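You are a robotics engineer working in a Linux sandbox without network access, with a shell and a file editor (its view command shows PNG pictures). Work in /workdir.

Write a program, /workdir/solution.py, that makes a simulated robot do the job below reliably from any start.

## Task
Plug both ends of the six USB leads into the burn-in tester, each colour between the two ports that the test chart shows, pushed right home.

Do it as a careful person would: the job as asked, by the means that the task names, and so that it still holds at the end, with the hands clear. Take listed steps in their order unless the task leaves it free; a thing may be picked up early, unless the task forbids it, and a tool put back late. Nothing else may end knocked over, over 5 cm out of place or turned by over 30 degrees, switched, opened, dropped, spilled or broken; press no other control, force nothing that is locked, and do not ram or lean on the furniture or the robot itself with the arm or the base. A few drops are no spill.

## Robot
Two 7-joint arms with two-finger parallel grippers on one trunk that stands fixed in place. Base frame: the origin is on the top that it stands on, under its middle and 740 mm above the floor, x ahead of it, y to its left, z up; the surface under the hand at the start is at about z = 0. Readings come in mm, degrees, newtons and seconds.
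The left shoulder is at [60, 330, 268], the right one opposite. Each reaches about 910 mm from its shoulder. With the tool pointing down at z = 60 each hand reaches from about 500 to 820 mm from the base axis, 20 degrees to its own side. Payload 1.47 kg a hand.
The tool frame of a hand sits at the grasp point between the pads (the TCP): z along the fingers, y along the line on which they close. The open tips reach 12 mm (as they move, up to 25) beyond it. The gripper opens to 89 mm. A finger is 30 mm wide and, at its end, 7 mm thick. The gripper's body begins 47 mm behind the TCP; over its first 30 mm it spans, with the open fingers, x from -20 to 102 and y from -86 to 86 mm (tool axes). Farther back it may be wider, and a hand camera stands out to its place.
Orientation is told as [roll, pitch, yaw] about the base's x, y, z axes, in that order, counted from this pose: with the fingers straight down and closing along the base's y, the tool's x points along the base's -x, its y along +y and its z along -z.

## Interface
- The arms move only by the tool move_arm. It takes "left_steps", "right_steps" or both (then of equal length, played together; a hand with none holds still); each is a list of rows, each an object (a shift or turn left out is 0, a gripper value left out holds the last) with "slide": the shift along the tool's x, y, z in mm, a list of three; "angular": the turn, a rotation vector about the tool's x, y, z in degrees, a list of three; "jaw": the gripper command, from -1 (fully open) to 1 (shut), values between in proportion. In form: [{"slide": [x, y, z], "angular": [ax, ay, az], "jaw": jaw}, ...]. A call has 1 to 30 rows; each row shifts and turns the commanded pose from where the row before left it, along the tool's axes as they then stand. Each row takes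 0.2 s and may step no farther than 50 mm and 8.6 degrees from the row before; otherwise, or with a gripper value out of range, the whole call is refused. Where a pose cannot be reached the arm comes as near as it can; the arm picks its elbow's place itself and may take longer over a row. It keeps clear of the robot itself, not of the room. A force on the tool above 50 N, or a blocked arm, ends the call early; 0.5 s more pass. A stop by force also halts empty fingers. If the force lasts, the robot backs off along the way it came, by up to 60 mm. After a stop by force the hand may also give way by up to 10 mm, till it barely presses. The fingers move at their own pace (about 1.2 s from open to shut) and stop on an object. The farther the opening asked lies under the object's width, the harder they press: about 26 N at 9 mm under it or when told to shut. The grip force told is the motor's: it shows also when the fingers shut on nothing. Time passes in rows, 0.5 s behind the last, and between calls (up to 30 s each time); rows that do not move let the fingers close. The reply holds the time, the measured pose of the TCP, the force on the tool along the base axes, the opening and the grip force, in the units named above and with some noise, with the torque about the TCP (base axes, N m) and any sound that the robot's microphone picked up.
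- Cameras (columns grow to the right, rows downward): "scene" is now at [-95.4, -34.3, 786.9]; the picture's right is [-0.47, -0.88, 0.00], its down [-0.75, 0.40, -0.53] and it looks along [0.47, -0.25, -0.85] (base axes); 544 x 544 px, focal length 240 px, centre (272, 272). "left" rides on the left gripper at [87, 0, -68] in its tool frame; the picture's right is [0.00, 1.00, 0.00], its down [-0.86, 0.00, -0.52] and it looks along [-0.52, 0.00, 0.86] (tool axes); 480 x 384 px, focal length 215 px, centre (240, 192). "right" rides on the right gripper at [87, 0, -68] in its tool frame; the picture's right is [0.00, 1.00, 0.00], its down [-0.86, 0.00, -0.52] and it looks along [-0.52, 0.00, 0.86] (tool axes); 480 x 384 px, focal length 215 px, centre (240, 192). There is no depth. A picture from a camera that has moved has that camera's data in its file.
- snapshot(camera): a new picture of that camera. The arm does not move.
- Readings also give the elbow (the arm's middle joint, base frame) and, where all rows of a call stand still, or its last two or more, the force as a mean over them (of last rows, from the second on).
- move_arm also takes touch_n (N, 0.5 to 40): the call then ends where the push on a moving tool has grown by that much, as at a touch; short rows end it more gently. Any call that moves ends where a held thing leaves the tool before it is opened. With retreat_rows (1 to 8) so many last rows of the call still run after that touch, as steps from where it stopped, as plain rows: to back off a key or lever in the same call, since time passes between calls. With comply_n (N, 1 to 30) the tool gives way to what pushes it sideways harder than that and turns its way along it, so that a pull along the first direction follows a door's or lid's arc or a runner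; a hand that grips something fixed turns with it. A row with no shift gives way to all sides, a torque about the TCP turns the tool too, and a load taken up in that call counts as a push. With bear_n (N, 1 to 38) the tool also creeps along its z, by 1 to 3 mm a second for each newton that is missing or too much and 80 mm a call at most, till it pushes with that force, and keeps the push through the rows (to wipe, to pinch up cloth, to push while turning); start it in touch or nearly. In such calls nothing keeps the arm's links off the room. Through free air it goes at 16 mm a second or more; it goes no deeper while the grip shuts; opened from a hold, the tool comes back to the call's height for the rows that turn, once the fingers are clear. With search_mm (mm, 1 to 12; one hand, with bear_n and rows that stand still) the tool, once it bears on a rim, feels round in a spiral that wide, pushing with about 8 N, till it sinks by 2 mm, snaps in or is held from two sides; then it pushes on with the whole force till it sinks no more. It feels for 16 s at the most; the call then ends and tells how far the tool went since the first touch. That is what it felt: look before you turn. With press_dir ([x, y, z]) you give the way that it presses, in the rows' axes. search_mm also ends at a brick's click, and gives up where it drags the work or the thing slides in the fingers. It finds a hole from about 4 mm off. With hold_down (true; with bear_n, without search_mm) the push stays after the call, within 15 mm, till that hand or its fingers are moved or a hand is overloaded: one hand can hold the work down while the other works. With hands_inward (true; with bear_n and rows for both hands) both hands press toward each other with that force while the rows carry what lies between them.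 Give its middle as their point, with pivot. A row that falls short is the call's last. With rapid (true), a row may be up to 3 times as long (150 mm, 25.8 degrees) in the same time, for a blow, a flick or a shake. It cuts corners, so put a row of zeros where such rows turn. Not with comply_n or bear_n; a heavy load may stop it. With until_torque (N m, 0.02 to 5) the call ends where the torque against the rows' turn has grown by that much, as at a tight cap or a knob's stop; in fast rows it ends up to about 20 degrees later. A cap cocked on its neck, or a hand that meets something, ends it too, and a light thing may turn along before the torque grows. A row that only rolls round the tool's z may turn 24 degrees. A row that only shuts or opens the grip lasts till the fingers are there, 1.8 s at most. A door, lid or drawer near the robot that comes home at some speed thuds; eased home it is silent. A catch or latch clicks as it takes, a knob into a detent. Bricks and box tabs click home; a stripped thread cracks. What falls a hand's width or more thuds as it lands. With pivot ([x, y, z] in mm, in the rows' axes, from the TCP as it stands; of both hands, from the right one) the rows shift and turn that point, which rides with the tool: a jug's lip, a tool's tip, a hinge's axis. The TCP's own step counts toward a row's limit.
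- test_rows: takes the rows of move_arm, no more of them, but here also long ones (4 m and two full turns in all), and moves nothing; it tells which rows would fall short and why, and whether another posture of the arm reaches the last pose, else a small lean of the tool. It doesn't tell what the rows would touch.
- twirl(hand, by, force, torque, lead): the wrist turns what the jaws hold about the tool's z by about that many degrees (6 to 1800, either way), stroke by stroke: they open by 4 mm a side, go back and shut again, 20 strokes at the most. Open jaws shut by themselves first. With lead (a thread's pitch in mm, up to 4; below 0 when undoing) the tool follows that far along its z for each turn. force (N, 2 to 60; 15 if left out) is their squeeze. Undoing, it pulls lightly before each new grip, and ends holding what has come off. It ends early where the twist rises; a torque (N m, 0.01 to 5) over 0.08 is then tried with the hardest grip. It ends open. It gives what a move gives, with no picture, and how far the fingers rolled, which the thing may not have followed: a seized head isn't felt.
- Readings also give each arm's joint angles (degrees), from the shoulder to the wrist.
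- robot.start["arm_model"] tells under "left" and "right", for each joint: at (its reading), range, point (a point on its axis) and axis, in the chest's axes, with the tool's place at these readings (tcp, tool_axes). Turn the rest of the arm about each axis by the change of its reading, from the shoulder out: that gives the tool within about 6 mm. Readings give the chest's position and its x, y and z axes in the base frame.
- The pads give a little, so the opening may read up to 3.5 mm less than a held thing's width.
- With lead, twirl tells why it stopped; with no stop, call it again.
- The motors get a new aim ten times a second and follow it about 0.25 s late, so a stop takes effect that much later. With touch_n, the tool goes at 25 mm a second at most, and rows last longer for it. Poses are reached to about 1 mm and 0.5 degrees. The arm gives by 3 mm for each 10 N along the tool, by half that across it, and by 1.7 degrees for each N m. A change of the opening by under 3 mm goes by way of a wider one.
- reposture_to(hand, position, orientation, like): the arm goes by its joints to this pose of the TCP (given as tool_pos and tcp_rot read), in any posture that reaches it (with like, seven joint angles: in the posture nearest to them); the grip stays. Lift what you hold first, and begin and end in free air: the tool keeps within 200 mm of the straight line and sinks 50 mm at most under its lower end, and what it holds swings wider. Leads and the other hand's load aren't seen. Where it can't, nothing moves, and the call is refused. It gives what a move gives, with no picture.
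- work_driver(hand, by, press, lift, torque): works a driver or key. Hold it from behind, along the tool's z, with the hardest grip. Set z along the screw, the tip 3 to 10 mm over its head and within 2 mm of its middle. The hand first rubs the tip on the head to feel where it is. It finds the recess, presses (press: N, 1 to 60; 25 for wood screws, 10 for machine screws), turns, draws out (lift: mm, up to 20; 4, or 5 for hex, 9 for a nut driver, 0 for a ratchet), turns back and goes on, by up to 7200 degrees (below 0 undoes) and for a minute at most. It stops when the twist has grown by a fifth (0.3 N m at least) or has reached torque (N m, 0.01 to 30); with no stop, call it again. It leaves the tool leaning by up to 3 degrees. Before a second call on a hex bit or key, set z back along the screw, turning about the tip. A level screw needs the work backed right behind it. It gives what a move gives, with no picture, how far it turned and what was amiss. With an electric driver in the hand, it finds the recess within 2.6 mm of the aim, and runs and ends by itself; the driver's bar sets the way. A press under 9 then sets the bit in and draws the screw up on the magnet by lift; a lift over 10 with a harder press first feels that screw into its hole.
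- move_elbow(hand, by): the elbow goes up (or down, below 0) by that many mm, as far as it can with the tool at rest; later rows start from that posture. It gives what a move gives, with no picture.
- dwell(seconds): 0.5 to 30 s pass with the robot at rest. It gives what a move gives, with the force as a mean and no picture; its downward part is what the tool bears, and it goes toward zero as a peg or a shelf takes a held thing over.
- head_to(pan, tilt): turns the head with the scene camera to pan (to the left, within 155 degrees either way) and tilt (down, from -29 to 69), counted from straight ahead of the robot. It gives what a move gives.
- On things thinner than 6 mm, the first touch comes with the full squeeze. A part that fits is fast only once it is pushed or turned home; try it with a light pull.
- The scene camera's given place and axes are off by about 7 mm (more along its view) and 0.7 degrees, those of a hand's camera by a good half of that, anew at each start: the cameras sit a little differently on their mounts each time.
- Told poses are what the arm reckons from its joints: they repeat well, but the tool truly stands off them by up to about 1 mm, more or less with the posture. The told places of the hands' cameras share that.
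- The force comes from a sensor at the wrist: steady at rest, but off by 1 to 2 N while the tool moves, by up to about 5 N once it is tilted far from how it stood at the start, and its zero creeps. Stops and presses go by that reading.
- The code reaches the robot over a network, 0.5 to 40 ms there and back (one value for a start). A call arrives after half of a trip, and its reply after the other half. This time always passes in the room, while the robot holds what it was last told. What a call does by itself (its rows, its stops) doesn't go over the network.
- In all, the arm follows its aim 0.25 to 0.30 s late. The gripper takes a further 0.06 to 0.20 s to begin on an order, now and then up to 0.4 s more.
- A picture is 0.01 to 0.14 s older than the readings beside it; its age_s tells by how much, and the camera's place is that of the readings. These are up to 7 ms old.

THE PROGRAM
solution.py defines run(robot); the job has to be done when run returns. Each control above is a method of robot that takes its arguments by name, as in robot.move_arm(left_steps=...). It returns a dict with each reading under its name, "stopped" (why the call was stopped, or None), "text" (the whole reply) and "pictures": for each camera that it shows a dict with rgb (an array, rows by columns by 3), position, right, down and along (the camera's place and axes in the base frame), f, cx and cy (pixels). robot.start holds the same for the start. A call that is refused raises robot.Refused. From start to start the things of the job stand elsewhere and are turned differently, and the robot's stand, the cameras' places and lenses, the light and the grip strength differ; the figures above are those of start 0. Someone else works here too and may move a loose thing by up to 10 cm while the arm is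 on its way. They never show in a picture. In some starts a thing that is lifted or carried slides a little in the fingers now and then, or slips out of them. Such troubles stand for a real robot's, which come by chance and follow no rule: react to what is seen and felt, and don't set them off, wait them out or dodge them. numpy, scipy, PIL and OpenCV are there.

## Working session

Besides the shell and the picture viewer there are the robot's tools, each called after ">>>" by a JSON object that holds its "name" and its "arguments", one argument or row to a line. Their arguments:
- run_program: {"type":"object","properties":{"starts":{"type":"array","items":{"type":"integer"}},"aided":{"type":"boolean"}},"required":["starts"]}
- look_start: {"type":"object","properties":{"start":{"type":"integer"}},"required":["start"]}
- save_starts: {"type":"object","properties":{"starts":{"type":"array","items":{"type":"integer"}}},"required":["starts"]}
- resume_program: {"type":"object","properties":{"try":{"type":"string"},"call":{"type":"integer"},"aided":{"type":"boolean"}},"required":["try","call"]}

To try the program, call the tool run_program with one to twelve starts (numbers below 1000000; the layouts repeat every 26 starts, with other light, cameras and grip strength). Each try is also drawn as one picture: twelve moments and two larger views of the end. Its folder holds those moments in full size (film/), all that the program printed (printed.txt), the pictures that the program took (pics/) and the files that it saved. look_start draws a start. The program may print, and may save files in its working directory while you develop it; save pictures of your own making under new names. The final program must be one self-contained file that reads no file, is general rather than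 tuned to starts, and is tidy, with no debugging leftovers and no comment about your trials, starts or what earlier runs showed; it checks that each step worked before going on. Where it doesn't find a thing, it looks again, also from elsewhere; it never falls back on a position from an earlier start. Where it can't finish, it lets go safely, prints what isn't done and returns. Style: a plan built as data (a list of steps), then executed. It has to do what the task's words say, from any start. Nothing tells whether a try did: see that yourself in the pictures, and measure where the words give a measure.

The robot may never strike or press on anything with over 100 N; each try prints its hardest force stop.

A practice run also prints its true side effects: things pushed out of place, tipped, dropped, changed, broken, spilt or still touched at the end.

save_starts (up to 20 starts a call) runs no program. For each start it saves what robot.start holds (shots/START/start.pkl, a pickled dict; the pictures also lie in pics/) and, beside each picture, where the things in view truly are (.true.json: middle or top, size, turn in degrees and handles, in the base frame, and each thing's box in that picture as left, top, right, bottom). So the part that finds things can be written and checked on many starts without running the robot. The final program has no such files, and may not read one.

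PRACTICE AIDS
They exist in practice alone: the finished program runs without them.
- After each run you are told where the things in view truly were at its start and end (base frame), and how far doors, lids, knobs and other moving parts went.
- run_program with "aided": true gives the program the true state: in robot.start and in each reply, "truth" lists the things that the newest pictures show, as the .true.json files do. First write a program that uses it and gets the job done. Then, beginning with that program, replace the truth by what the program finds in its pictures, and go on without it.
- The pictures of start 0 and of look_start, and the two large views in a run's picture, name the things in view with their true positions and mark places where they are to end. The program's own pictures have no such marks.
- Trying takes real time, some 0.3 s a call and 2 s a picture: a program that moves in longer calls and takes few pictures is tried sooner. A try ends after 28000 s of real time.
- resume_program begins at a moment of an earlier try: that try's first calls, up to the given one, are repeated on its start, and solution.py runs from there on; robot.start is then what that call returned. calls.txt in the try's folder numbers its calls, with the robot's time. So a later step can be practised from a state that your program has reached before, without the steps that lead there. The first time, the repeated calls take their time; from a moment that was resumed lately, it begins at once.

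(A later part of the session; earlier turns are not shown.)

```bash
cd /workdir && cat src/p3_arm.py
```

```text
# ---------------------------------------------------------------- moving the arm

TOOL_AT_ZERO = np.diag([-1.0, 1.0, -1.0])
OPEN = 22.0            # the fingers' opening on the way to a plug
FREE_HEIGHT = 280.0    # of the TCP, clear of all that is on the bench


def read_pose(reply, side):
    return Pose(reply[side + "_tool_pos"], Rotation.from_euler("xyz", reply[side + "_tcp_rot"], degrees=True).as_matrix() @ TOOL_AT_ZERO)


def pose_arguments(pose):
    return {"position": pose.p.tolist(), "orientation": Rotation.from_matrix(pose.R @ TOOL_AT_ZERO).as_euler("xyz", degrees=True).tolist()}


def rows_along(start, poses):
    return [{"slide": a.into(b.p).tolist(), "angular": np.degrees(rotvec(a.R.T @ b.R)).tolist()}
            for a, b in zip([start] + poses, poses)]


def raised(pose, height):
    return pose.shifted(max(0.0, height - pose.p[2]) * Z)


def jaw_row(opening):
    return {"jaw": float(np.clip(1 - opening / 44.5, -1, 1))}


@dataclass
class Approach:
    """One way for the right arm to go about a piece of work."""
    pose: Pose       # where it begins, in free air
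    legs: list       # the way on from there
    detail: object   # what the work needs to know of this choice
    height: float = FREE_HEIGHT    # at which the hand travels there


class Arm:
    """The right arm with its gripper and camera."""

    def __init__(self, robot, room):
        self.robot, self.room, self.reply = robot, room, robot.start
        self.model = Kinematics(robot.start, "right")
        self.aim = self.pose    # the commanded pose
        self.entry = self.pose  # where the last approach began
        self.balked = []        # where the latest approaches that went wrong began
        self.trail = []         # the poses that it came by in its present posture, the latest first
        self.camera_shift = self.pose.out(CAMERA_PLACE) - robot.start["pictures"]["right"]["position"]
        self.mount = np.zeros(6)    # how the camera sits off its told pose
        self.asked_opening, self.heard = None, ""

    @property
    def pose(self):
        return read_pose(self.reply, "right")

    @property
    def posture(self):
        return np.radians(self.reply["right_joint angles"])

    @property
    def opening(self):
        return self.reply["right_width"]

    @property
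    def force(self):
        return np.array(self.reply.get("right_mean force", self.reply["right_wrist_force"]))

    def note(self, reply):
        self.reply = reply
        self.heard += str(reply.get("heard") or "")
        return reply["stopped"]

    def give_up_move(self, stopped):
        """After a stop that the tool did not feel, a link is against something: eases off to where there is most room."""
        self.aim, self.balked = self.pose, self.balked[-9:] + [self.entry] * 2
        if norm(self.force) < 6 and "blocked" in stopped:
            places = self.aim.p + 25 * unit(list(product((-1, 0, 1), repeat=3)))
            q, miss = self.model.solve(np.tile(self.posture, (len(places), 1)), Pose(places, self.aim.R), 4)
            free = Pose(places[np.argmax(self.model.clearance(q, self.room, self.opening) - 10 * miss)], self.aim.R)
            self.note(self.robot.move_arm(right_steps=rows_along(self.aim, self.aim.steps_to(free, 8, 8)), touch_n=8))
            self.aim = self.pose
        raise Trouble(f"the arm was stopped ({stopped})")

    def move(self, *waypoints, mm=35.0, degrees=8.0, touch=None, settle=0):
        """Goes straight through the waypoints at so many mm and degrees a row. Tells whether a touch ended it."""
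        poses = subdivide(self.aim, waypoints, mm, degrees) + [waypoints[-1]] * settle
        options = {} if touch is None else {"touch_n": touch}
        self.trail = [*waypoints[-2::-1], self.aim, *self.trail][:12]
        for i in range(0, len(poses), 30):
            part = poses[i:i + 30]
            stopped = self.note(self.robot.move_arm(right_steps=rows_along(self.aim, part), **options))
            if stopped and "as much as was asked" in stopped:
                here = self.pose
                self.aim = min([self.aim] + subdivide(self.aim, part, 0.25, 0.25), key=lambda pose: np.hypot(*pose.gap(here)))
                return True
            if stopped:
                self.give_up_move(stopped)
            self.aim = part[-1]
            far, angle = self.aim.gap(self.pose)
            if far > 6 + 0.4 * norm(self.force) or angle > 5:
                self.aim, self.balked = self.pose, self.balked[-9:] + [self.entry]
                raise FellShort("the arm fell short of its way")
        return False

    def shift(self, by, **options):
        return self.move(self.aim.shifted(by), **options)

    def press(self, direction, newtons, rows=6, **options):
        """Bears in a direction with a force; the commanded pose is then unknown until `relax`."""
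        stopped = self.note(self.robot.move_arm(right_steps=[{}] * rows, bear_n=newtons, press_dir=(direction @ self.pose.R).tolist(), **options))
        if stopped and "passed its limit" in stopped:
            self.give_up_move(stopped)
        return stopped

    def relax(self, unloaded):
        """Gives way till the force is about what it was in free air."""
        for _ in range(5):
            push = self.force - unloaded
            if norm(push) < 3.5:
                break
            self.note(self.robot.move_arm(right_steps=[{"slide": (push * (0.12, 0.12, 0.27) @ self.pose.R).tolist()}, {}]))
        self.aim = self.pose

    def grip(self, opening):
        if opening != self.asked_opening:
            self.note(self.robot.move_arm(right_steps=[jaw_row(opening)]))
        self.asked_opening = opening
        return self.opening

    def rest(self, seconds=0.5):
        self.note(self.robot.dwell(seconds=seconds))

    def grade(self, *legs):
        return self.model.follow(self.posture[None], self.aim, legs, self.opening)[1][0]

    def ways_out(self, pose, height):
        """Ways from a pose up into the open, well away from the robot and the wall."""
        base, high = self.model.base, raised(pose, height)
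        out = np.maximum(pose.p, (150, self.room.wall_y + 200, 0)) * (1, 1, 0) - base
        for reach in ((310, 480), (380, 400)):
            end = Pose(base + unit(out) * np.clip(norm(out), *reach) + high.p[2] * Z, pose.R)
            yield from ([high, end], [pose.part_way(high, 0.5), end], [end])

    def rise(self, height):
        """Goes up into the open, as near to a height as its posture allows. From a dead end it first goes back as it came."""
        back = [raised(pose, self.aim.p[2]) for pose in (self.aim, *self.trail)]
        least = min(0, self.grade(([self.aim], self.room)) - 1)
        for (count, pose), part in product(enumerate(back), (1, 0.75, 0.5, 0)):
            ways = [back[1:count + 1] + way for way in self.ways_out(pose, pose.p[2] + part * (height - pose.p[2]))]
            grades = np.minimum([self.grade((way, self.room)) for way in ways], 10)
            if grades.max() >= least:
                self.move(*ways[np.argmax(grades)], mm=48)
                return

    def keep_clear(self, balls):
        """Steps aside from where the other arm is going to be or, if that is not enough, goes over to the wall's side."""
        swept, best = replace(self.room, other_arm=balls, shy=True), (-np.inf, self.aim)
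        for shift in sorted(product((0, 60, 120), (0, -60, 60, -120), (0, 60, -60)), key=norm):
            q, grade = self.model.follow(self.posture[None], self.aim, [([self.aim.shifted(shift)], self.room)], self.opening)
            margin = min(grade[0], self.model.clearance(q, swept, self.opening)[0])
            best = max(best, (margin, self.aim.shifted(shift)), key=lambda pair: pair[0])
            if margin > 3:
                break
        NOTE('clear', round(best[0]))
        if best[0] < -12:
            refuges = [Pose((x, self.room.wall_y + y, z), hand_axes(facing)) for facing, x, y, z in product((0, 180), (400, 470), (170, 260), (300, 400))]
            with suppress(NoWay):
                return self.enter(Approach(pose, [([pose], replace(swept, shy=False))], None) for pose in refuges)
        return self.move(best[1])

    def turn_joints(self, q):
        """Goes by the joints to a posture not far off. Tells whether the robot took the order."""
        pose = self.model.pose(q)
        try:
            stopped = self.note(self.robot.reposture_to(hand="right", **pose_arguments(pose), like=np.degrees(q).tolist()))
        except self.robot.Refused:
            return False
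        self.aim, self.trail = pose, []
        if stopped:
            self.give_up_move(stopped)
        return True

    def take_posture(self, goal):
        """Goes to a posture by the joints, round the things of the room. With a load, the robot takes only short strides."""
        route, stuck = [], False
        for _ in range(50):
            route = route or self.model.route(self.posture, goal, replace(self.room, shy=True), self.opening, stuck)
            if route is None:
                break
            far = np.abs(route[0] - self.posture)
            for count in sorted({1 + int(far[:6].max() / 0.8), *(1 + int(far.max() / stride) for stride in (0.8, 0.5, 0.3, 0.15))}):
                q = self.posture + (route[0] - self.posture) / count
                stuck = not self.turn_joints(q)
                if not stuck:
                    break
            if not stuck and count == len(route) == 1:
                return
            route = [] if stuck or np.abs(q - self.posture).max() > 0.3 else route[count == 1:]
        raise NoWay("no free way for the arm")

    def plan_entry(self, pose, legs, height):
        """The grade, the posture in the open and the way from there that suit a pose and the legs after it best."""
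        model, shy, best = self.model, replace(self.room, shy=True), (-np.inf, -1.0, None, None)
        if not all(room.takes_hand(p, self.opening) for poses, room in [([pose], shy), *legs] for p in poses):
            return best[1:]
        q = model.postures(pose, self.posture, 400)
        grade = model.follow(q, pose, [([pose], shy), *legs], self.opening)[1]
        q, grade = q[grade >= 0], grade[grade >= 0]
        for way in self.ways_out(pose, height) if len(q) else ():
            outside, onward = model.follow(q, pose, [(way, shy)], self.opening)
            whole = np.minimum.reduce([grade, onward, model.clearance(outside, shy, self.opening)])
            merit = np.minimum(whole, 16) - 100 * (whole < 0) - 0.8 * norm(outside - self.posture) - model.swivel(q) / 40
            i = np.argmax(merit)
            if merit[i] > best[0]:
                best = merit[i], whole[i], outside[i], way[::-1] + [pose]
            if best[1] >= min(10, grade.max() - 1):
                break
        return best[1:]

    def go(self, pose, *legs, height=FREE_HEIGHT, least=0):
        """Goes to a pose in free air, in a posture from which it can go on along the legs with at least some grade."""
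        shy, plan = replace(self.room, shy=True), None
        ways = [[pose], [raised(self.aim, height), raised(pose, height), pose]]
        if not shy.takes_hand(pose, self.opening):
            raise NoWay("no room for the hand")
        for attempt in range(4):
            grades = [self.grade((way, shy), *legs) for way in ways]
            way = ways[np.argmax(np.minimum(grades, 10))]
            if max(grades) < 10:
                plan = plan or self.plan_entry(pose, legs, height)
            if max(grades) >= (10 if plan is None else max(least, plan[0] - 4) if attempt == 0 else 0):
                return self.move(*way, mm=48, settle=2)
            if plan[0] < least:
                break
            self.rise(height)
            self.take_posture(plan[1])
            ways = [[pose], plan[2]]
        raise NoWay("the arm cannot get there")

    def untried(self, approaches):
        return (way for way in approaches if sum(np.hypot(*way.pose.gap(pose)) < 15 for pose in self.balked) < 2)

    def enter(self, approaches):
        """Goes to the beginning of the first approach that it has room for, and gives that one's detail."""
        for way in self.untried(approaches):
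            self.entry = way.pose
            with suppress(NoWay, FellShort):
                self.go(way.pose, *way.legs, height=way.height, least=2)
                return way.detail
        self.entry = self.aim
        raise NoWay("the arm has no room for it")

    def back_out(self):
        """Opens the fingers and draws them off whatever they are at."""
        self.grip(max(self.opening, OPEN + 3))
        self.aim = self.pose
        far, angle = self.aim.gap(self.entry)
        poses = [self.entry] * (far < 90 and angle < 25) + [(self.aim @ Pose(-30 * Z)).shifted(up * Z) for up in (30, 0)] + [self.aim]
        self.move(max(poses, key=lambda pose: min(self.grade(([pose], self.room)), -6)), mm=15)

    def could_enter(self, approaches, room, opening=OPEN, least=6):
        trial = copy(self)
        trial.room, trial.reply = room, dict(self.reply, right_width=opening)
        return any(trial.plan_entry(way.pose, way.legs, way.height)[0] >= least for way in self.untried(approaches))

    def look(self):
        view = View(self.robot.snapshot(camera="right")["pictures"]["right"], self.camera_shift, self.mount)
        half = self.opening / 2
        for s in (-1, 1):
            for near, far, low, high, x in ((-1.5, 9, 5, 28, 17), (-1.5, 16, -25, 12, 17), (-1.5, 22, -45, -17, 21), (10, 75, -55, -26, 18)):
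                corners = [(a, s * (half + b), c) for a in (-x, x) for b in (near, far) for c in (low, high)]
                cv2.fillConvexPoly(view.free, cv2.convexHull(view.project(self.pose.out(corners)).astype(np.int32)), 0)
        view.free[335:] = 0
        return view


class LeftHand:
    """The left hand, which holds a lead by the front of its slim plug. Its poses are told as those of that plug."""

    GRIP = Pose((FINGER_HALF_WIDTH - 4.5, 9 - FINGER_REACH, 0), np.column_stack([X, -Z, Y]))    # in the plug's frame
    HEIGHT = 440.0
    PARKED = 15.0    # the arm's heading when it is out of the way

    def __init__(self, arm):
        self.arm, self.robot, self.model = arm, arm.robot, Kinematics(arm.robot.start, "left")
        self.aim = self.pose

    @property
    def pose(self):
        return read_pose(self.arm.reply, "left") @ self.GRIP.inverse()

    @property
    def opening(self):
        return self.arm.reply["left_width"]

    @property
    def force(self):
        return np.array(self.arm.reply["left_wrist_force"])

    @property
    def holds(self):
        return abs(self.opening - SLIM.body[2]) < 2

    def station(self, place, height=HEIGHT, dip=0.0, reach=(560, 850)):
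        """The pose over a place, or as near as suits the arm, with the arm pointing straight at it."""
        out = (place - self.model.base) * (1, 1, 0)
        return Pose(self.model.base + unit(out) * np.clip(norm(out), *reach) + height * Z, turn(Z, heading(out) - 90) @ turn(Y, dip))

    def drawn_in(self, bearing):
        return self.station(self.model.base + toward(bearing), 510, reach=(440, 440))

    def behind(self, pose, aside=0.0):
        """Where it is drawn in before it reaches for a pose: not so far round that it would brush the right shoulder."""
        return self.drawn_in(max(heading(pose.p - self.model.base), -58) + aside)

    def posture(self, pose):
        tool = pose @ self.GRIP
        return self.model.solve_from(np.radians([[0, 10, 0, 125, 0, -50 - 100 * tool.R[2, 2], 0]]), tool)[0][0]

    def shape(self, first, *onward):
        """Balls that cover the arm on its way through some poses."""
        postures = [self.posture(first)[None]]
        for pose in subdivide(first, onward, 60, 20):
            postures.append(self.model.solve(postures[-1], pose @ self.GRIP, 4)[0])
        centres, radii = self.model.balls(np.concatenate(postures), 12.0)
        radii[:len(ARM_BALLS)] += 10
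        kept = np.unique(np.round(centres / radii[:, None] * 2).reshape(-1, 3), axis=0, return_index=True)[1]
        return centres.reshape(-1, 3)[kept], np.tile(radii, len(postures))[kept]

    def _note(self, reply, aim):
        stopped, self.aim = self.arm.note(reply), aim
        if stopped or aim.gap(self.pose)[0] > 10 + norm(self.force):
            self.aim = self.pose
            raise Trouble(f"the left arm was stopped ({stopped})") if stopped else FellShort("the left arm fell short of its way")

    def rows(self, poses):
        return rows_along(self.aim @ self.GRIP, [pose @ self.GRIP for pose in poses])

    def move(self, *waypoints, mm=35.0):
        poses = subdivide(self.aim, waypoints, mm, 7) + [waypoints[-1]]
        for i in range(0, len(poses), 30):
            self._note(self.robot.move_arm(left_steps=self.rows(poses[i:i + 30])), poses[i:i + 30][-1])

    def move_with_right(self, pose, waypoints, mm=18.0):
        """Goes to a pose while the right hand goes through its waypoints."""
        arm = self.arm
        right = subdivide(arm.aim, waypoints, mm, 7)
        left = [self.aim.part_way(pose, (k + 1) / len(right)) for k in range(len(right))]
        for i in range(0, len(right), 30):
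            reply = self.robot.move_arm(left_steps=self.rows(left[i:i + 30]), right_steps=rows_along(arm.aim, right[i:i + 30]))
            arm.aim = read_pose(reply, "right") if reply["stopped"] else right[i:i + 30][-1]
            self._note(reply, left[i:i + 30][-1])

    def grip(self, opening):
        self._note(self.robot.move_arm(left_steps=[jaw_row(opening)]), self.aim)
        return self.opening

    def swing(self, pose):
        """Goes to a pose by the joints, which also sets the elbow upright."""
        self._note(self.robot.reposture_to(hand="left", **pose_arguments(pose @ self.GRIP), like=np.degrees(self.posture(pose)).tolist()), pose)

    def arc(self, *postures):
        """The poses that the hand passes when the joints turn evenly from each posture to the next."""
        line = np.concatenate([np.linspace(a, b, 5)[1:] for a, b in zip(postures, postures[1:])])
        return [self.model.pose(q) @ self.GRIP.inverse() for q in line]

    def get_ready(self):
        self.grip(24)
        self.move(Pose((420, 120, 440), self.aim.R), mm=44)
        self.move(*self.arc(np.radians(self.arm.reply["left_joint angles"]), self.posture(self.drawn_in(self.PARKED))), mm=44)
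        self.swing(self.drawn_in(self.PARKED))

    def way_in(self, pose):
        """The poses by which it comes to a station, and leaves it."""
        return [self.behind(pose, 25), self.behind(pose), pose @ Pose((9, -40, 0)), pose]

    def way_down(self, pose):
        """The poses by which it comes down to the bench, and leaves it."""
        drawn_in = self.behind(pose)
        upright = Pose(drawn_in.p - 130 * Z, pose.R)
        first, last = self.posture(drawn_in), self.posture(upright)
        return [drawn_in, *self.arc(first, np.r_[last[:6], first[6]], last), raised(pose, 255), raised(pose, 85), pose]

    def come(self, pose):
        _, drawn_in, before, _ = self.way_in(pose)
        self.arm.room.other_arm = self.shape(pose)
        self.swing(drawn_in)
        self.move(before, mm=44)
        self.move(pose @ Pose(8 * X), pose @ Pose(8 * X), pose, mm=15)

    def come_down(self, pose):
        drawn_in, *way, _ = self.way_down(pose)
        self.grip(0)
        self.swing(drawn_in)
        self.move(*way, mm=40)
        self.move(pose, mm=10)

    def _draw_in(self, opening):
        if self.aim.R[2, 1] < -0.3:
            self.move(*self.way_down(self.aim)[::-1], mm=40)
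        self.grip(opening)
        if self.aim.gap(self.behind(self.aim))[0] > 20:
            _, drawn_in, before, _ = self.way_in(self.aim)
            self.move(self.aim @ Pose(6 * X), before, before, drawn_in, mm=44)

    def draw_in(self, opening):
        """Where the two arms have come too near to move on, first this one gives room, and then both."""
        for both in (False, True):
            with suppress(FellShort):
                return self._draw_in(opening)
            with suppress(FellShort):
                self.move(self.aim.shifted((35, 45, 0)))
            if both:
                self.arm.keep_clear(self.shape(self.aim))
        return self._draw_in(opening)

    def park(self):
        """Lets go and gets out of the way."""
        self.draw_in(24)
        if self.aim.gap(self.drawn_in(self.PARKED))[0] > 20:
            self.swing(self.drawn_in(self.PARKED))
        self.arm.room.other_arm = None
```

```bash
cd /workdir && cat src/p4_tester.py src/p7_survey.py
```

```text
# ---------------------------------------------------------------- seeing the tester, the chart and the bench

# The strokes of the tester's labels, about each label's middle.
GLYPHS = {
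    "1": ([(-4.5, 4.8), (0.3, 7.3), (0.3, -7)], [(-4.2, -7.1), (4.8, -7.1)]),
    "2": ([(-4.2, 4.7), (-2.7, 7), (0, 7.6), (3, 6.8), (4, 4.2), (2.7, 1.2), (-3, -3.5), (-4.7, -7), (4.7, -7)],),
    "3": ([(-4.2, 5), (-2.5, 7.2), (0, 7.6), (3, 6.8), (3.8, 4.2), (2.5, 1.5), (-0.8, 0.4), (2.8, -0.7), (4.2, -3.5),
           (3, -6.5), (0, -7.3), (-3, -6.6), (-4.5, -4.3)],),
    "4": ([(2.5, -7), (2.5, 7.3), (1.6, 7.3), (-5.3, -3.5), (5.5, -3.5)],),
    "5": ([(4, 7.4), (-3.6, 7.4), (-4.1, 0.8), (0.5, 1.8), (3.5, 0.5), (4.5, -2.5), (3.3, -6.2), (0, -7.3), (-3, -6.6), (-4.3, -4.6)],),
    "6": ([(3.8, 5.5), (2.5, 7.2), (0, 7.6), (-3, 6), (-4.3, 1), (-4, -4), (-2.3, -6.7), (0, -7.3), (3, -6.2), (4.2, -2.8),
           (3.2, 0.5), (0.3, 1.6), (-3.8, -0.8)],),
    "A": ([(-5.8, -7), (-0.1, 7.3), (1.2, 7.3), (6.8, -7)], [(-3.5, -2.7), (4.5, -2.7)]),
    "B": ([(-5.2, 0.3), (3, 0.3), (5.3, 2), (5.7, 4.5), (4.5, 6.7), (2, 7.5), (-5.2, 7.5), (-5.2, -7.1), (3, -7.1), (5.7, -6),
           (6.6, -3.4), (5.6, -0.8), (3, 0.3)],),
    "C": ([(6.3, 4.8), (4.2, 7), (0.7, 7.7), (-3, 6.7), (-5.5, 3.8), (-6.2, 0), (-5.5, -3.6), (-3, -6.4), (0.7, -7.3),
           (4.3, -6.5), (6.6, -4)],),
    "D": ([(-5.5, 7.4), (-5.5, -7.1), (0.5, -7.1), (3.8, -6), (5.9, -3.3), (6.5, 0.2), (5.9, 3.6), (3.8, 6.3), (0.5, 7.4), (-5.5, 7.4)],),
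    "E": ([(5.5, 7.4), (-5, 7.4), (-5, -7.1), (6, -7.1)], [(-5, 0.3), (4.8, 0.3)]),
    "F": ([(5.2, 7.4), (-4.5, 7.4), (-4.5, -7)], [(-4.5, -0.6), (4.9, -0.6)]),
}
LABEL_ROW = 45.0


def face_grid(scale, margin=0.0):
    """Points of the tester's top, `scale` to the mm."""
    half = TESTER_SIZE[:2] / 2 + margin
    return grid(np.arange(-half[0], half[0] + 1e-6, 1 / scale), np.arange(-half[1], half[1] + 1e-6, 1 / scale))


def draw_face(scale, blur):
    """The ink on the tester's top, on `face_grid(scale)`."""
    fine = 8
    ink = np.zeros((int(TESTER_SIZE[1]) * fine + 1, int(TESTER_SIZE[0]) * fine + 1), np.uint8)

    def pixels(points):
        return np.round((np.array(points) + TESTER_SIZE[:2] / 2) * fine).astype(np.int32)

    for kind in (WIDE, SLIM):
        half = np.array(kind.shell[1:]) / 2 + 0.6
        for u, label in zip(PORT_COLUMNS, kind.labels):
            strokes = [pixels(np.array(stroke) + (u, np.sign(kind.row) * LABEL_ROW)) for stroke in GLYPHS[label]]
            cv2.polylines(ink, strokes, False, 255, int(3.1 * fine))
            cv2.rectangle(ink, pixels((u, kind.row) - half).tolist(), pixels((u, kind.row) + half).tolist(), 255, -1)
    every = int(round(fine / scale))
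    return np.ascontiguousarray(cv2.GaussianBlur(ink.astype(np.float32) / 255, (0, 0), blur * fine)[::every, ::every])


COARSE_FACE, FINE_FACE = draw_face(0.5, 2.0), draw_face(2, 0.6)


def inkiness(rgb, size):
    """0 on a plain ground and toward 1 on dark marks narrower than `size` pixels."""
    light = rgb.max(2)
    ground = cv2.morphologyEx(cv2.blur(light, (3, 3)), cv2.MORPH_CLOSE, np.ones((size, size), np.uint8))
    return np.clip(1 - (light + 8) / (ground + 8), 0, 1)


def peak(scores):
    """The best score and its column and row, to a fraction of a pixel."""
    _, best, _, (c, r) = cv2.minMaxLoc(scores)
    place = np.array([c, r], float)
    if 0 < c < scores.shape[1] - 1 and 0 < r < scores.shape[0] - 1:
        for axis, (a, b) in enumerate(((scores[r, c - 1], scores[r, c + 1]), (scores[r - 1, c], scores[r + 1, c]))):
            place[axis] += 0.5 * (b - a) / max(2 * best - a - b, 1e-6)
    return best, place


def search_tester(view, centre, reach, headings):
    """The tester's rough pose within reach of a place, and how well it matches (0 to 1)."""
    span = np.arange(-reach - 130, reach + 130.1, 2.0)
    points = grid(span + centre[0], span + centre[1], TESTER_SIZE[2])
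    ink = cv2.GaussianBlur(inkiness(view.sample(points), 7) * cv2.erode(view.sample(points, view.free), np.ones((5, 5))), (0, 0), 0.8)
    middle, found = (len(span) - 1) / 2, []
    for angle in headings:
        turned = cv2.warpAffine(ink, cv2.getRotationMatrix2D((middle, middle), float(angle), 1), ink.shape)
        turned[::7, ::7] += 0.05    # keeps blank stretches from matching by chance
        score, place = peak(cv2.matchTemplate(turned, COARSE_FACE, cv2.TM_CCOEFF_NORMED))
        offset = turn(Z, angle) @ np.r_[(place - middle) * 2 + TESTER_SIZE[:2] / 2, 0]
        found.append((Pose(offset + (centre[0], centre[1], TESTER_SIZE[2]), turn(Z, angle)), score))
    return max(found, key=lambda pair: pair[1])


def match_marks(view, tester, reach):
    """Labels and ports found within reach of where they should be: their places on the tester and their pixels."""
    scale, margin = 2, 12
    points = tester.out(face_grid(scale, margin))
    ink, shown = inkiness(view.sample(points), 19), view.shows(points)
    places, pixels = [], []
    for u in PORT_COLUMNS:
        for v, half_u, half_v in ((LABEL_ROW, 11, 11), (-LABEL_ROW, 11, 11), (WIDE.row, 10, 6), (SLIM.row, 9, 5)):
            c, r = int((u - half_u + 120) * scale), int((v - half_v + 60) * scale)
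            w, h, spare = 2 * half_u * scale + 1, 2 * half_v * scale + 1, reach * scale
            c1, r1 = c + margin * scale, r + margin * scale
            if not shown[r1:r1 + h, c1:c1 + w].all():
                continue
            window = ink[r1 - spare:r1 + h + spare, c1 - spare:c1 + w + spare]
            score, place = peak(cv2.matchTemplate(window, FINE_FACE[r:r + h, c:c + w], cv2.TM_CCOEFF_NORMED))
            if score > (0.78 if half_v > 10 else 0.88) and np.abs(place - spare).max() < spare and window.max() > 0.3:
                places.append((u, v, 0.0))
                pixels.append(view.project(tester.out(np.r_[(u, v) + (place - spare) / scale, 0])))
    return np.reshape(places, (-1, 3)), np.reshape(pixels, (-1, 2))


def fit_tester(views, tester, mount=None, felt=None):
    """Refines the tester's pose on its marks, and the camera's mount with it if one is given.

    Its top is made to pass through the point `felt`. Gives the pose, the mount and the number of marks that agree.
    """
    free_mount, agree = mount is not None, 0
    for reach in (8, 3):
        marks = [match_marks(view, tester, reach) for view in views]
        if sum(len(places) for places, _ in marks) < 4:
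            return tester, mount, 0

        def posed(x):
            pose = tester.nudged(x[:6])
            return pose if felt is None else pose.shifted(pose.into(felt)[2] * Z)

        def misses(x):
            pose = posed(x)
            if free_mount:
                for view in views:
                    view.pose = view.told.nudged(x[6:])
            return np.concatenate([view.project(pose.out(places)) - pixels for view, (places, pixels) in zip(views, marks)])

        def residuals(x):
            pose = tester.nudged(x[:6])
            upright = np.r_[(pose.p[2] - TESTER_SIZE[2] - 0.3) / 0.8, pose.R[:2, 2] / 0.006]
            return np.r_[misses(x).ravel() / 0.3, upright, x[6:] / np.repeat([4.0, 0.5], 3)[:len(x) - 6]]

        x = least_squares(residuals, np.r_[np.zeros(6), mount if free_mount else []], loss="soft_l1", f_scale=1.5).x
        agree = int((norm(misses(x)) < 1.2).sum())
        tester, mount = posed(x), x[6:] if free_mount else None
    return tester, mount, agree


# ---------------------------------------------------------------- getting to know the workplace

class Bench:
    """The workplace as the right hand's camera finds it."""

    def __init__(self, robot):
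        self.robot = robot
        self.mat = find_mat([View(picture) for picture in robot.start["pictures"].values()])
        self.room = Room(self.mat, floor=60.0, chart=chart_pose(self.mat + 180 * X))
        self.arm = Arm(robot, self.room)
        self.left = LeftHand(self.arm)
        self.tint = None        # of the right hand's camera
        self.columns = None     # of the ports, by colour and kind of plug
        self.home = None        # where the tester belongs
        self.balked_tilts = []  # with which the left hand has not got to the tester's end
        self.loose = list(COLOURS)
        self.leads = {}         # how the loose leads were last seen to lie
        self.stirred = set(COLOURS)    # those that may have moved since
        self.decoys = {colour: [(self.arm.model.base, 70), (np.zeros(3), 50)] for colour in COLOURS}

    def photograph(self, choices):
        """Takes pictures from the first of some series of poses that the arm has room for."""
        for poses in choices:
            try:
                self.arm.go(poses[0], (poses, replace(self.room, shy=True)))
            except (NoWay, FellShort):
                continue
            views = [self.arm.look()]
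            for pose in poses[1:]:
                self.arm.move(pose, mm=48, settle=2)
                views.append(self.arm.look())
            return views
        raise NoWay("no room for the camera")

    def read_chart(self):
        for aside in (0, 60, -60):
            middle = self.room.chart.out((0, 170, 0))
            view, = self.photograph([sight(middle, 300, 0, slant, aside)] for slant in (35, 20, 5))
            chart, score = find_chart(view, self.mat + 190 * X)
            self.columns = read_chart(view, chart) if score > 0.3 else None
            if self.columns:
                self.room.chart = chart
                return
        raise Trouble("the chart cannot be read")

    def find_tester(self):
        self.arm.grip(0)
        self.arm.shift(max(0, 390 - self.arm.aim.p[2]) * Z)
        for place in (self.mat, self.mat + 120 * Y, self.mat - 120 * Y):
            view, = self.photograph([sight(place, 400, 0, slant)] for slant in (-10, -25))
            tester, score = search_tester(view, place, 170, range(-150, -29, 3))
            if score > 0.4:
                self.room.tester, self.room.floor = tester, 0.0
                return
        raise Trouble("the tester is not to be seen")

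    def feel_tester(self):
        """A point of the tester's top as the fingertips find it, or None."""
        arm, tester = self.arm, self.room.tester
        tools = [tester @ Pose((u, 0, FINGER_REACH), hand_axes(facing)) for u in (0, -60, 60) for facing in (90, 45, 135)]
        tool = arm.enter(Approach(tool.shifted(50 * Z), [([tool.shifted(10 * Z)], self.room)], tool) for tool in tools)
        arm.move(tool.shifted(8 * Z), mm=15, settle=2)
        arm.move(tool.shifted(-8 * Z), mm=1.5, touch=4)
        tip = arm.pose.out(FINGER_REACH * Z)
        arm.move(tool.shifted(50 * Z))
        NOTE('felt', tip, tester.into(tip))
        return tip if abs(tester.into(tip)[2]) < 5 else None

    def calibrate(self):
        """Finds how the camera sits on the hand, from the tester's marks seen from several sides."""
        views = []
        for distance, facing, slant, aside in ((200, 0, -30, 0), (170, 0, 15, 0), (160, 50, -5, 40), (190, 90, -20, 0),
                                               (160, -50, -5, -40), (190, -90, -20, 0), (260, 0, -10, 0)):
            try:
                views += self.photograph([[sight(self.room.tester.p, distance, facing, slant, aside)]])
            except NoWay:
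                continue
        tester = self.room.tester
        for _ in range(2):
            tester, self.arm.mount, agree = fit_tester(views, tester, self.arm.mount)
        if agree < 40:
            raise Trouble("the tester's marks are not clear")
        self.room.tester = tester
        tester, self.arm.mount, _ = fit_tester(views, tester, self.arm.mount, self.feel_tester())
        mat = find_mat(views)
        if norm(mat - self.mat) < 40:
            self.mat = self.room.mat = mat
        self.room.tester, self.home, self.tint = tester, tester, camera_tint(views, self.mat)

    def evidence(self, view, colour):
        view.bench = bench_pixels(view, self.room)
        return Evidence(view, likeness(view, colour, self.tint, 40))

    def survey_leads(self):
        views = []
        for offset in ((200, 170), (30, 170), (-150, 170), (-150, -170), (30, -170), (200, -170)):
            try:
                views += self.photograph([sight(self.mat + (*offset, 0), 320, 0, slant, aside)] for slant in (0, -15, -30, -40) for aside in (0, -60))
            except NoWay:
                continue
        if len(views) < 3:
            raise NoWay("no room for the camera")
        self.track_tester(views, 2.5)
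        for view in views:
            view.bench = bench_pixels(view, self.room)
        self.leads, self.stirred = find_leads(views, self.loose, self.tint, self.room, self.leads, self.decoys), set()

    def lead(self, colour):
        """A loose lead as it lies now."""
        if colour in self.stirred or colour not in self.leads:
            self.survey_leads()
        if colour not in self.leads:
            raise Trouble("the lead is not to be seen")
        return self.leads[colour]

    def other_discs(self, colour):
        return np.concatenate([[(0, 999, 0, 0)]] + [lead.discs() for other, lead in self.leads.items() if other != colour])

    def locate_slim(self, colour):
        """The pose of a loose lead's slim plug, from a close look."""
        lead = self.lead(colour)
        near = lead.path[0]
        evidence = [self.evidence(view, colour) for view in self.views_of(near, 170, (12, 30), 3)]
        self.track_tester([item.view for item in evidence], 8)
        for reach in (30, 90):
            span = np.arange(-reach, reach + 1, 2.0)
            points = np.stack([grid(span + near[0], span + near[1], z) for z in np.arange(2, 30, 2.0)])
            plug, merit = find_lying_plug(evidence, SLIM, np.r_[plug_places(evidence, points, 3), [near]])
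            other = find_lying_plug(evidence, WIDE, plug.out([-11 * X]))[1]
            NOTE(colour, 'lying', round(merit, 2), round(other, 2), ERR(colour, SLIM, plug), plug.R[2])
            if other > max(0.4, merit + 0.03):
                self.leads[colour] = Lead(lead.path[::-1], lead.shown[::-1])
                raise Trouble("the slim plug is at the other end")
            if merit > (0.33 if norm(plug.out(-11 * X) - near) < 8 else 0.4):
                return plug
        self.decoys[colour].append((near, 20))
        raise Trouble("the slim plug is not where it was")

    def locate_hanging(self, colour, views, expected):
        if colour != "white":
            return find_hanging_plug([self.evidence(view, colour) for view in views], expected)
        return find_hanging_plug([Evidence(view, paleness(view, self.tint), 0.1) for view in views], expected)

    def track_tester(self, views, tolerance):
        """Checks in pictures that the tester stands where it did, and follows it if not. Tells whether it has moved."""
        known = self.room.tester
        tester, _, agree = fit_tester(views, known)
        if agree < 6:
            nearest = min(views, key=lambda view: norm(view.pose.p - known.p))
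            rough, _ = search_tester(nearest, known.p, 110, heading(known.R[:, 0]) + np.arange(-30, 31, 3))
            tester, _, agree = fit_tester(views, rough)
        moved = agree >= 6 and norm(tester.out([(-95, 0, 0), (95, 0, 0)]) - known.out([(-95, 0, 0), (95, 0, 0)])).max() > tolerance
        self.room.tester = tester if moved else known
        if self.room.tester.gap(known)[0] > 40:    # someone else has given it a new place
            self.home = self.home.shifted(tester.p - known.p)
        return moved

    def check_tester(self):
        """Measures anew where the tester stands."""
        for reach in (20, 170):
            known, views = self.room.tester, []
            for facings in ((0, 20, -20), (50, 80, 30), (-50, -80, -30)):
                try:
                    views += self.photograph([sight(known.p, far, facing, slant)] for far in (220, 300, 360) for facing in facings for slant in (-15, -30))
                except NoWay:
                    continue
            for view in views:
                rough, _ = search_tester(view, known.p, reach, heading(known.R[:, 0]) + np.arange(-30, 31, 3))
                tester, _, agree = fit_tester(views, rough)
                if agree >= 14:
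                    self.room.tester = tester
                    return views
            self.find_tester()
        raise Trouble("the tester's marks are not clear")

    def views_of(self, target, distance, slants, count, height=FREE_HEIGHT):
        """Pictures of a place from several directions, at these angles from the vertical."""
        arm, shy, outward = self.arm, replace(self.room, shy=True), heading(target - self.arm.model.base)
        choices, views, taken = [], [], []
        for slant, side in product(slants, range(0, 360, 30)):
            direction = turn(Z, outward + side) @ turn(Y, slant) @ Z
            if self.room.distance(target + np.outer(np.arange(20, distance, 10), direction)).min() < 5:
                continue
            for far, facing, lean in product((1, 1.3, 1.6), (0, -35, 35, -70, 70), (0, -15, 15, -30)):
                axes = hand_axes(outward + facing, lean)
                right, down, along = -direction @ axes @ CAMERA_AXES
                pose = Pose(target + far * distance * direction - axes @ CAMERA_PLACE, axes)
                if abs(right) < 0.7 * along and -0.6 * along < down < 0.4 * abs(right) - 0.12 * along and shy.takes_hand(pose, arm.opening):
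                    choices.append((pose, direction, 40 * far + abs(facing) / 10))

        def merit(choice):
            pose, direction, cost = choice
            return min([50] + [60 * norm(direction - other) for other in taken]) - cost - np.dot(arm.aim.gap(pose), (0.02, 0.1))

        while choices and len(views) < count:
            choices.sort(key=merit, reverse=True)
            chosen = next((choice for choice in choices[:100] if arm.grade(([choice[0]], shy)) >= 5), None)
            if not chosen and len(views) >= 2:
                break
            try:
                if chosen:
                    arm.move(chosen[0], mm=48, settle=2)
                else:
                    chosen = choices[0]
                    arm.go(chosen[0], height=height, least=3)
            except (NoWay, FellShort):
                choices = [choice for choice in choices if norm(choice[0].p - chosen[0].p) > 25]
                continue
            views.append(arm.look())
            taken.append(chosen[1])
            choices = [choice for choice in choices if norm(choice[1] - chosen[1]) > 0.25]
        if len(views) < 2:
            raise NoWay("no room for the camera")
        return views
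```

```bash
cd /workdir && cat src/p8a_tester.py src/p9_plan.py
```

```text
# ---------------------------------------------------------------- moving the tester
# It is too wide for a gripper, so the two shut hands squeeze its ends between them. To get it off a lead, the trailing
# hand raises its end a little while the other end slides. Pairs of values are for the left hand and the right one.

END_RISE = 14.0


def plug_gap(bench, tester):
    """How far the loose plugs stay from the tester's outline."""
    return min([Lead(lead.path[[0, -1]], None).gap_to(tester) for lead in bench.leads.values()], default=99)


def passes_plugs(bench, goal):
    start = bench.room.tester
    return min(plug_gap(bench, start.part_way(goal, part)) for part in (0.25, 0.5, 0.75)) < min(plug_gap(bench, start), 12) - 3


def raised_ends(bench, goal):
    start = bench.room.tester
    on_leads = any(lead.gap_to(start.part_way(goal, part)) < 5 for lead in bench.leads.values() for part in (0, 0.5, 1))
    return (start.into(goal.p)[0] * np.array([1, -1]) > 10) & on_leads | passes_plugs(bench, goal)


def end_grips(tester, ends, slants, gap):
    """The hands' poses beside the tester. A hand that raises an end stays below the top even if it slips."""
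    *tilts, lean = slants
    depths = np.where(ends, END_RISE + 7, (34, 36 + lean / 4))
    halves = TESTER_SIZE[0] / 2 + gap + 5 * (np.array(tilts) < 17)    # upright, a finger touches with its thicker part
    aside = 50 * np.sin(np.radians(lean))    # keeps the finger's link between the rows of plugs
    left = tester @ Pose((-halves[0], 0, -depths[0]), turn(Y, -tilts[0]) @ hand_axes(90)) @ Pose((0, -6, -FINGER_REACH))
    right = tester @ Pose((halves[1], aside, -depths[1]), turn(Y, tilts[1]) @ hand_axes(90, lean)) @ Pose((0, 6, -FINGER_REACH))
    return left @ LeftHand.GRIP.inverse(), right


def slide_ways(bench, goal):
    """The approaches for taking the tester to a pose; the detail is the hands' slants."""
    left, before, ends = bench.left, bench.room, raised_ends(bench, goal)
    for right_tilt, left_tilt, lean in product((20, 4), sorted((20, 27, 42, 4), key=bench.balked_tilts.count), (-15, 0, -30)):
        slants = left_tilt, right_tilt, lean
        lefts, rights = zip(*(end_grips(tester, ends, slants, 14) for tester in (before.tester, goal)))
        bent = min(np.degrees(left.posture(pose)[3]) for pose in lefts) > 62
        if bent and before.takes_hand(lefts[0] @ left.GRIP, 0) and replace(before, tester=goal).takes_hand(lefts[1] @ left.GRIP, 0):
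            yield Approach(rights[0].shifted(220 * Z), [
                ([rights[0]], before),
                ([rights[0]], replace(before, other_arm=left.shape(*left.way_down(lefts[0])))),
                ([rights[1]], replace(before, tester=None)),
                ([rights[1]], replace(before, tester=goal, other_arm=left.shape(*left.way_down(lefts[1])))),
                ([rights[1].shifted(220 * Z)], replace(before, tester=goal))], slants)


class Squeeze:
    """Both hands at the tester's ends."""

    GIVE = np.array([0.75, 0.2])    # mm for each newton that a hand lifts

    def __init__(self, bench):
        self.arm, self.left, self.along = bench.arm, bench.left, bench.room.tester.R[:, 0]
        self.start, self.unloaded = self.places, np.array([self.left.force, self.arm.force])

    @property
    def places(self):
        return np.array([self.arm.reply[side + "_tool_pos"] for side in ("left", "right")])

    @property
    def moved(self):
        return self.places - self.start

    @property
    def forces(self):
        return np.array([self.left.force, self.arm.force]) - self.unloaded

    def _move(self, rows, **options):
        steps = {side + "_steps": [{"slide": (row[i] @ read_pose(self.arm.reply, side).R).tolist()} for row in rows]
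                 for i, side in enumerate(("left", "right"))}
        return self.arm.note(self.arm.robot.move_arm(**steps, **options))

    def _bear(self, rows, newtons):
        stopped = self._move(rows, bear_n=newtons, hands_inward=True)
        NOTE(' ', (self.moved @ self.along).round(), self.moved[:, 2].round(), -self.forces[:, 2].round(), (self.forces @ self.along).round(), '%.1f' % self.left.aim.gap(self.left.pose)[1], PEEK(self.arm), (stopped or '')[:60])
        if stopped:
            raise FellShort(f"the hands were stopped ({stopped})")

    def lift_to(self, heights, loads):
        """The shifts after which the hands stand so high and carry so much."""
        return np.outer(heights - self.moved[:, 2] + self.GIVE * (loads + self.forces[:, 2]), Z)

    def take_hold(self, newtons):
        self._bear([np.outer((newtons / 40, 0), Z)] * 12, newtons)    # the left hand sags as it pushes
        self.start = self.places - self.moved.mean(0) * (1, 1, 0)

    def slide(self, shift, ends, newtons):
        """Goes in short strokes, setting the hands' heights right in each. A hand can raise its end only once it pushes."""
        heights, loads = END_RISE * ends, np.where(ends, 11, 4)
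        self._bear([np.tile(2.5 * unit(shift), (2, 1))] * 2 + [self.lift_to(heights, loads) / 12 + 0.3 * unit(shift)] * 12, newtons + 2)
        for _ in range(6 + int(norm(shift) / 20)):
            rest = (shift - self.moved) * (1, 1, 0)
            closed = (rest[1] - rest[0]) @ self.along
            rest += np.outer((0.5, -0.5), closed * self.along)
            if closed > 8:
                raise Trouble("the hands lost the tester")
            if norm(rest.mean(0)) < 4:
                break
            self._bear([(rest * min(1, 26 / norm(rest).max()) + self.lift_to(heights, loads)) / 8] * 8, newtons)
        self._bear([self.lift_to(0.25 * heights, 2) / 10] * 10, newtons)

    def let_go(self):
        """Draws the hands apart till neither bears on anything."""
        push = np.abs(self.forces @ self.along).mean()
        self._move([push / 4 * np.array([-0.5 * self.along - 0.2 * Z, 0.3 * self.along])] * 4)
        for _ in range(4):
            pressing = np.abs(self.forces @ self.along).max() > 3
            self._move([np.outer((-3, 3), self.along)] * 2)
            if not pressing:
                break
        self.arm.aim, self.left.aim = self.arm.pose, self.left.pose


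def slide_tester(bench, goal, ends, slants):
    """With the hands beside the tester: takes it to the goal and lets go. Where an arm is overtaxed, it squeezes less."""
    for newtons in (22, 20, 18, 16):
        start, grips = bench.room.tester, end_grips(bench.room.tester, ends, slants, 5)
        bench.left.move_with_right(grips[0], [grips[1]] * 3, 5)
        squeeze = Squeeze(bench)
        try:
            squeeze.take_hold(newtons)
            return squeeze.slide((goal.p - start.p) * (1, 1, 0), ends, newtons)
        except FellShort:
            continue
        finally:
            bench.room.tester = start.shifted(squeeze.moved.mean(0) * (1, 1, 0))
            squeeze.let_go()


def move_tester(bench, goal):
    """Takes the tester to a pose that is turned as its present one, and measures where it came to stand."""
    arm, left, start, ends = bench.arm, bench.left, bench.room.tester, raised_ends(bench, goal)
    arm.grip(0)
    slants = arm.enter(slide_ways(bench, goal))
    beside = end_grips(start, ends, slants, 14)
    arm.move(beside[1].shifted(45 * Z))
    if arm.move(beside[1], mm=5, touch=6):
        raise Trouble("the hand met something beside the tester")
    bench.stirred = set(bench.loose)
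    NOTE('slide', (goal.p - start.p).round(), ends, slants)
    try:
        left.come_down(beside[0])
        slide_tester(bench, goal, ends, slants)
        bench.balked_tilts = []
    except FellShort:
        bench.balked_tilts.append(slants[0])
        raise
    finally:
        left.park()
    arm.shift(220 * Z)
    bench.check_tester()
    NOTE('slid', goal.into(bench.room.tester.p), round(goal.gap(bench.room.tester)[1]))


def put_tester_back(bench):
    for _ in range(4):
        tester = bench.room.tester
        if bench.home.gap(tester)[0] < 25:
            return
        goals = [tester.shifted(part * (bench.home.p - tester.p)) for part in (1, 0.85, 0.5)]
        move_tester(bench, next((goal for goal in goals if bench.arm.could_enter(slide_ways(bench, goal), bench.room, 0, 2.5)), goals[0]))
    raise Trouble("the tester is not back in its place")


# ---------------------------------------------------------------- the plan

MOST_SETBACKS = 12   # with one lead
MOST_MISHAPS = 36    # in all


@dataclass
class Step:
    text: str
    action: object
    arguments: tuple = ()
    work: Plugging = None    # the work that it is part of


def steps_of(work, *steps):
    return [Step(f"{work.colour} lead: {text}", *rest, work=work) for text, *rest in steps]


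def survey_steps(bench):
    return [Step("move the left arm aside", bench.left.get_ready),
            Step("find the tester", bench.find_tester),
            Step("measure the tester", bench.calibrate),
            Step("read the chart", bench.read_chart),
            Step("find the leads", bench.survey_leads)]


def fetch_steps(work):
    return steps_of(work, ("get the tester out of the way", work.make_way),
                    ("bring the slim plug within reach", work.bring_within_reach),
                    ("pick it up", work.pick_up),
                    ("give it to the left hand", work.give_to_left))


def wide_steps(work):
    return steps_of(work, ("take the hanging wide plug", work.take_wide),
                    ("bring the wide plug down", work.bring_wide_down),
                    ("push the wide plug home", work.push_home, (WIDE,)))


def slim_steps(work):
    return steps_of(work, ("take the slim plug back", work.take_slim),
                    ("push the slim plug home", work.push_home, (SLIM,)))


def recovery_steps(work):
    """After a mishap: the steps that finish a lead which the left hand still holds, or else get it back on the bench."""
    left, hopeful = work.left, work.setbacks < MOST_SETBACKS
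    draw_off, park, measure, reach, unplug, take_back, lay_down, let_go = steps_of(
        work, ("draw the right hand off", work.back_out),
        ("move the left arm aside", left.park),
        ("measure the tester", work.bench.check_tester),
        ("bring the tester within reach", work.make_way),
        ("unplug it", work.unplug, tuple(work.seated)),
        ("take it from the left hand", work.take_back),
        ("lay it down", work.lay_down),
        ("let go of it", work.lay_down_with_left))
    if left.holds and hopeful and work.attempt:
        return [draw_off, *([] if work.seated else wide_steps(work)), *slim_steps(work)]
    if left.holds and hopeful:
        return [draw_off, *([unplug, draw_off] if work.seated else []), take_back, park, lay_down, measure]
    if left.holds and not work.seated:
        return [draw_off, let_go, park, measure]
    if hopeful and len(work.seated) == 1:
        return [draw_off, park, measure, reach, unplug, lay_down, measure]
    if work.in_right_hand and not work.seated:
        return [park, lay_down, measure]
    return [draw_off, park, measure]


def lead_order(bench, works):
    """The loose leads: the uncovered and the upper ones first, and from the tester outward."""
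    waiting, order = [colour for colour in bench.loose if works[colour].setbacks < MOST_SETBACKS], []

    def rank(colour):
        lead = bench.leads.get(colour)
        if lead is None:
            return works[colour].setbacks // 2, 2, 0, 0
        others = [bench.leads[other] for other in waiting if other != colour and other in bench.leads]
        hemmed_in = any(finger_room(upright_grips(lead.plug(SLIM))[0], 18, other.discs()) <= 0 for other in others)
        gap, along = lead.gap_to(bench.room.tester), bench.room.tester.into(lead.path.mean(0))[0]
        covered = gap <= works[colour].wanted_gap
        return works[colour].setbacks // 2, covered, sum(lead.lies_under(other) for other in others) + 1.5 * hemmed_in, -along if covered else gap

    while waiting:
        order.append(min(waiting, key=rank))
        waiting.remove(order[-1])
    return order


def check_ports(bench, works):
    """Looks whether the ports that should be filled are so."""
    views = bench.check_tester()
    empty = [tuple(place[:2]) for view in views for place in match_marks(view, bench.room.tester, 2)[0]]
    NOTE('empty', [place for place in empty if abs(place[1]) < 30])
    for work in works.values():
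        missing = {kind for kind in work.seated if empty.count(work.port_place(kind)) > len(views) / 2}
        if missing:
            work.note_unplugged(*missing)
            raise Unplugged(work)


def job_steps(bench, works):
    steps = []
    for colour in lead_order(bench, works):
        steps += fetch_steps(works[colour]) + wide_steps(works[colour]) + slim_steps(works[colour])
    return steps + [Step("put the tester back", put_tester_back, (bench,)), Step("check the ports", check_ports, (bench, works))]


def execute(plan, robot):
    """Does the steps, taking each off the plan. Gives the one that could not be done and the reason, or None."""
    while plan:
        step = plan[0]
        TAG[0] = step.text
        try:
            step.action(*step.arguments)
        except (Trouble, robot.Refused, ValueError) as trouble:    # the last comes from a fit with too little to go on
            print(f"{step.text}: {trouble}"[:130], robot.n)
            return step, trouble
        del plan[0]
    return None


def run(robot):
    robot = Spy(robot)
    bench = Bench(robot)
    works = {colour: Plugging(bench, colour) for colour in COLOURS}
    survey, recovery = survey_steps(bench), []
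    if all(execute(survey, robot) for _ in range(3)):
        print("Not done: no lead is plugged in.")
        return
    for _ in range(MOST_MISHAPS):
        mishap = execute(recovery, robot) or execute(job_steps(bench, works), robot)
        if mishap is None:
            break
        step, trouble = mishap
        work = trouble.work if isinstance(trouble, Unplugged) else step.work
        if work:
            work.note_setback(trouble)
        recovery = recovery_steps(work) if work else [Step("measure the tester", bench.check_tester)]
    for colour in bench.loose:
        print(f"Not done: the {colour} lead is not plugged in at both ends.")
    if bench.home.gap(bench.room.tester)[0] > 40:
        print("Not done: the tester is not back in its place.")
```

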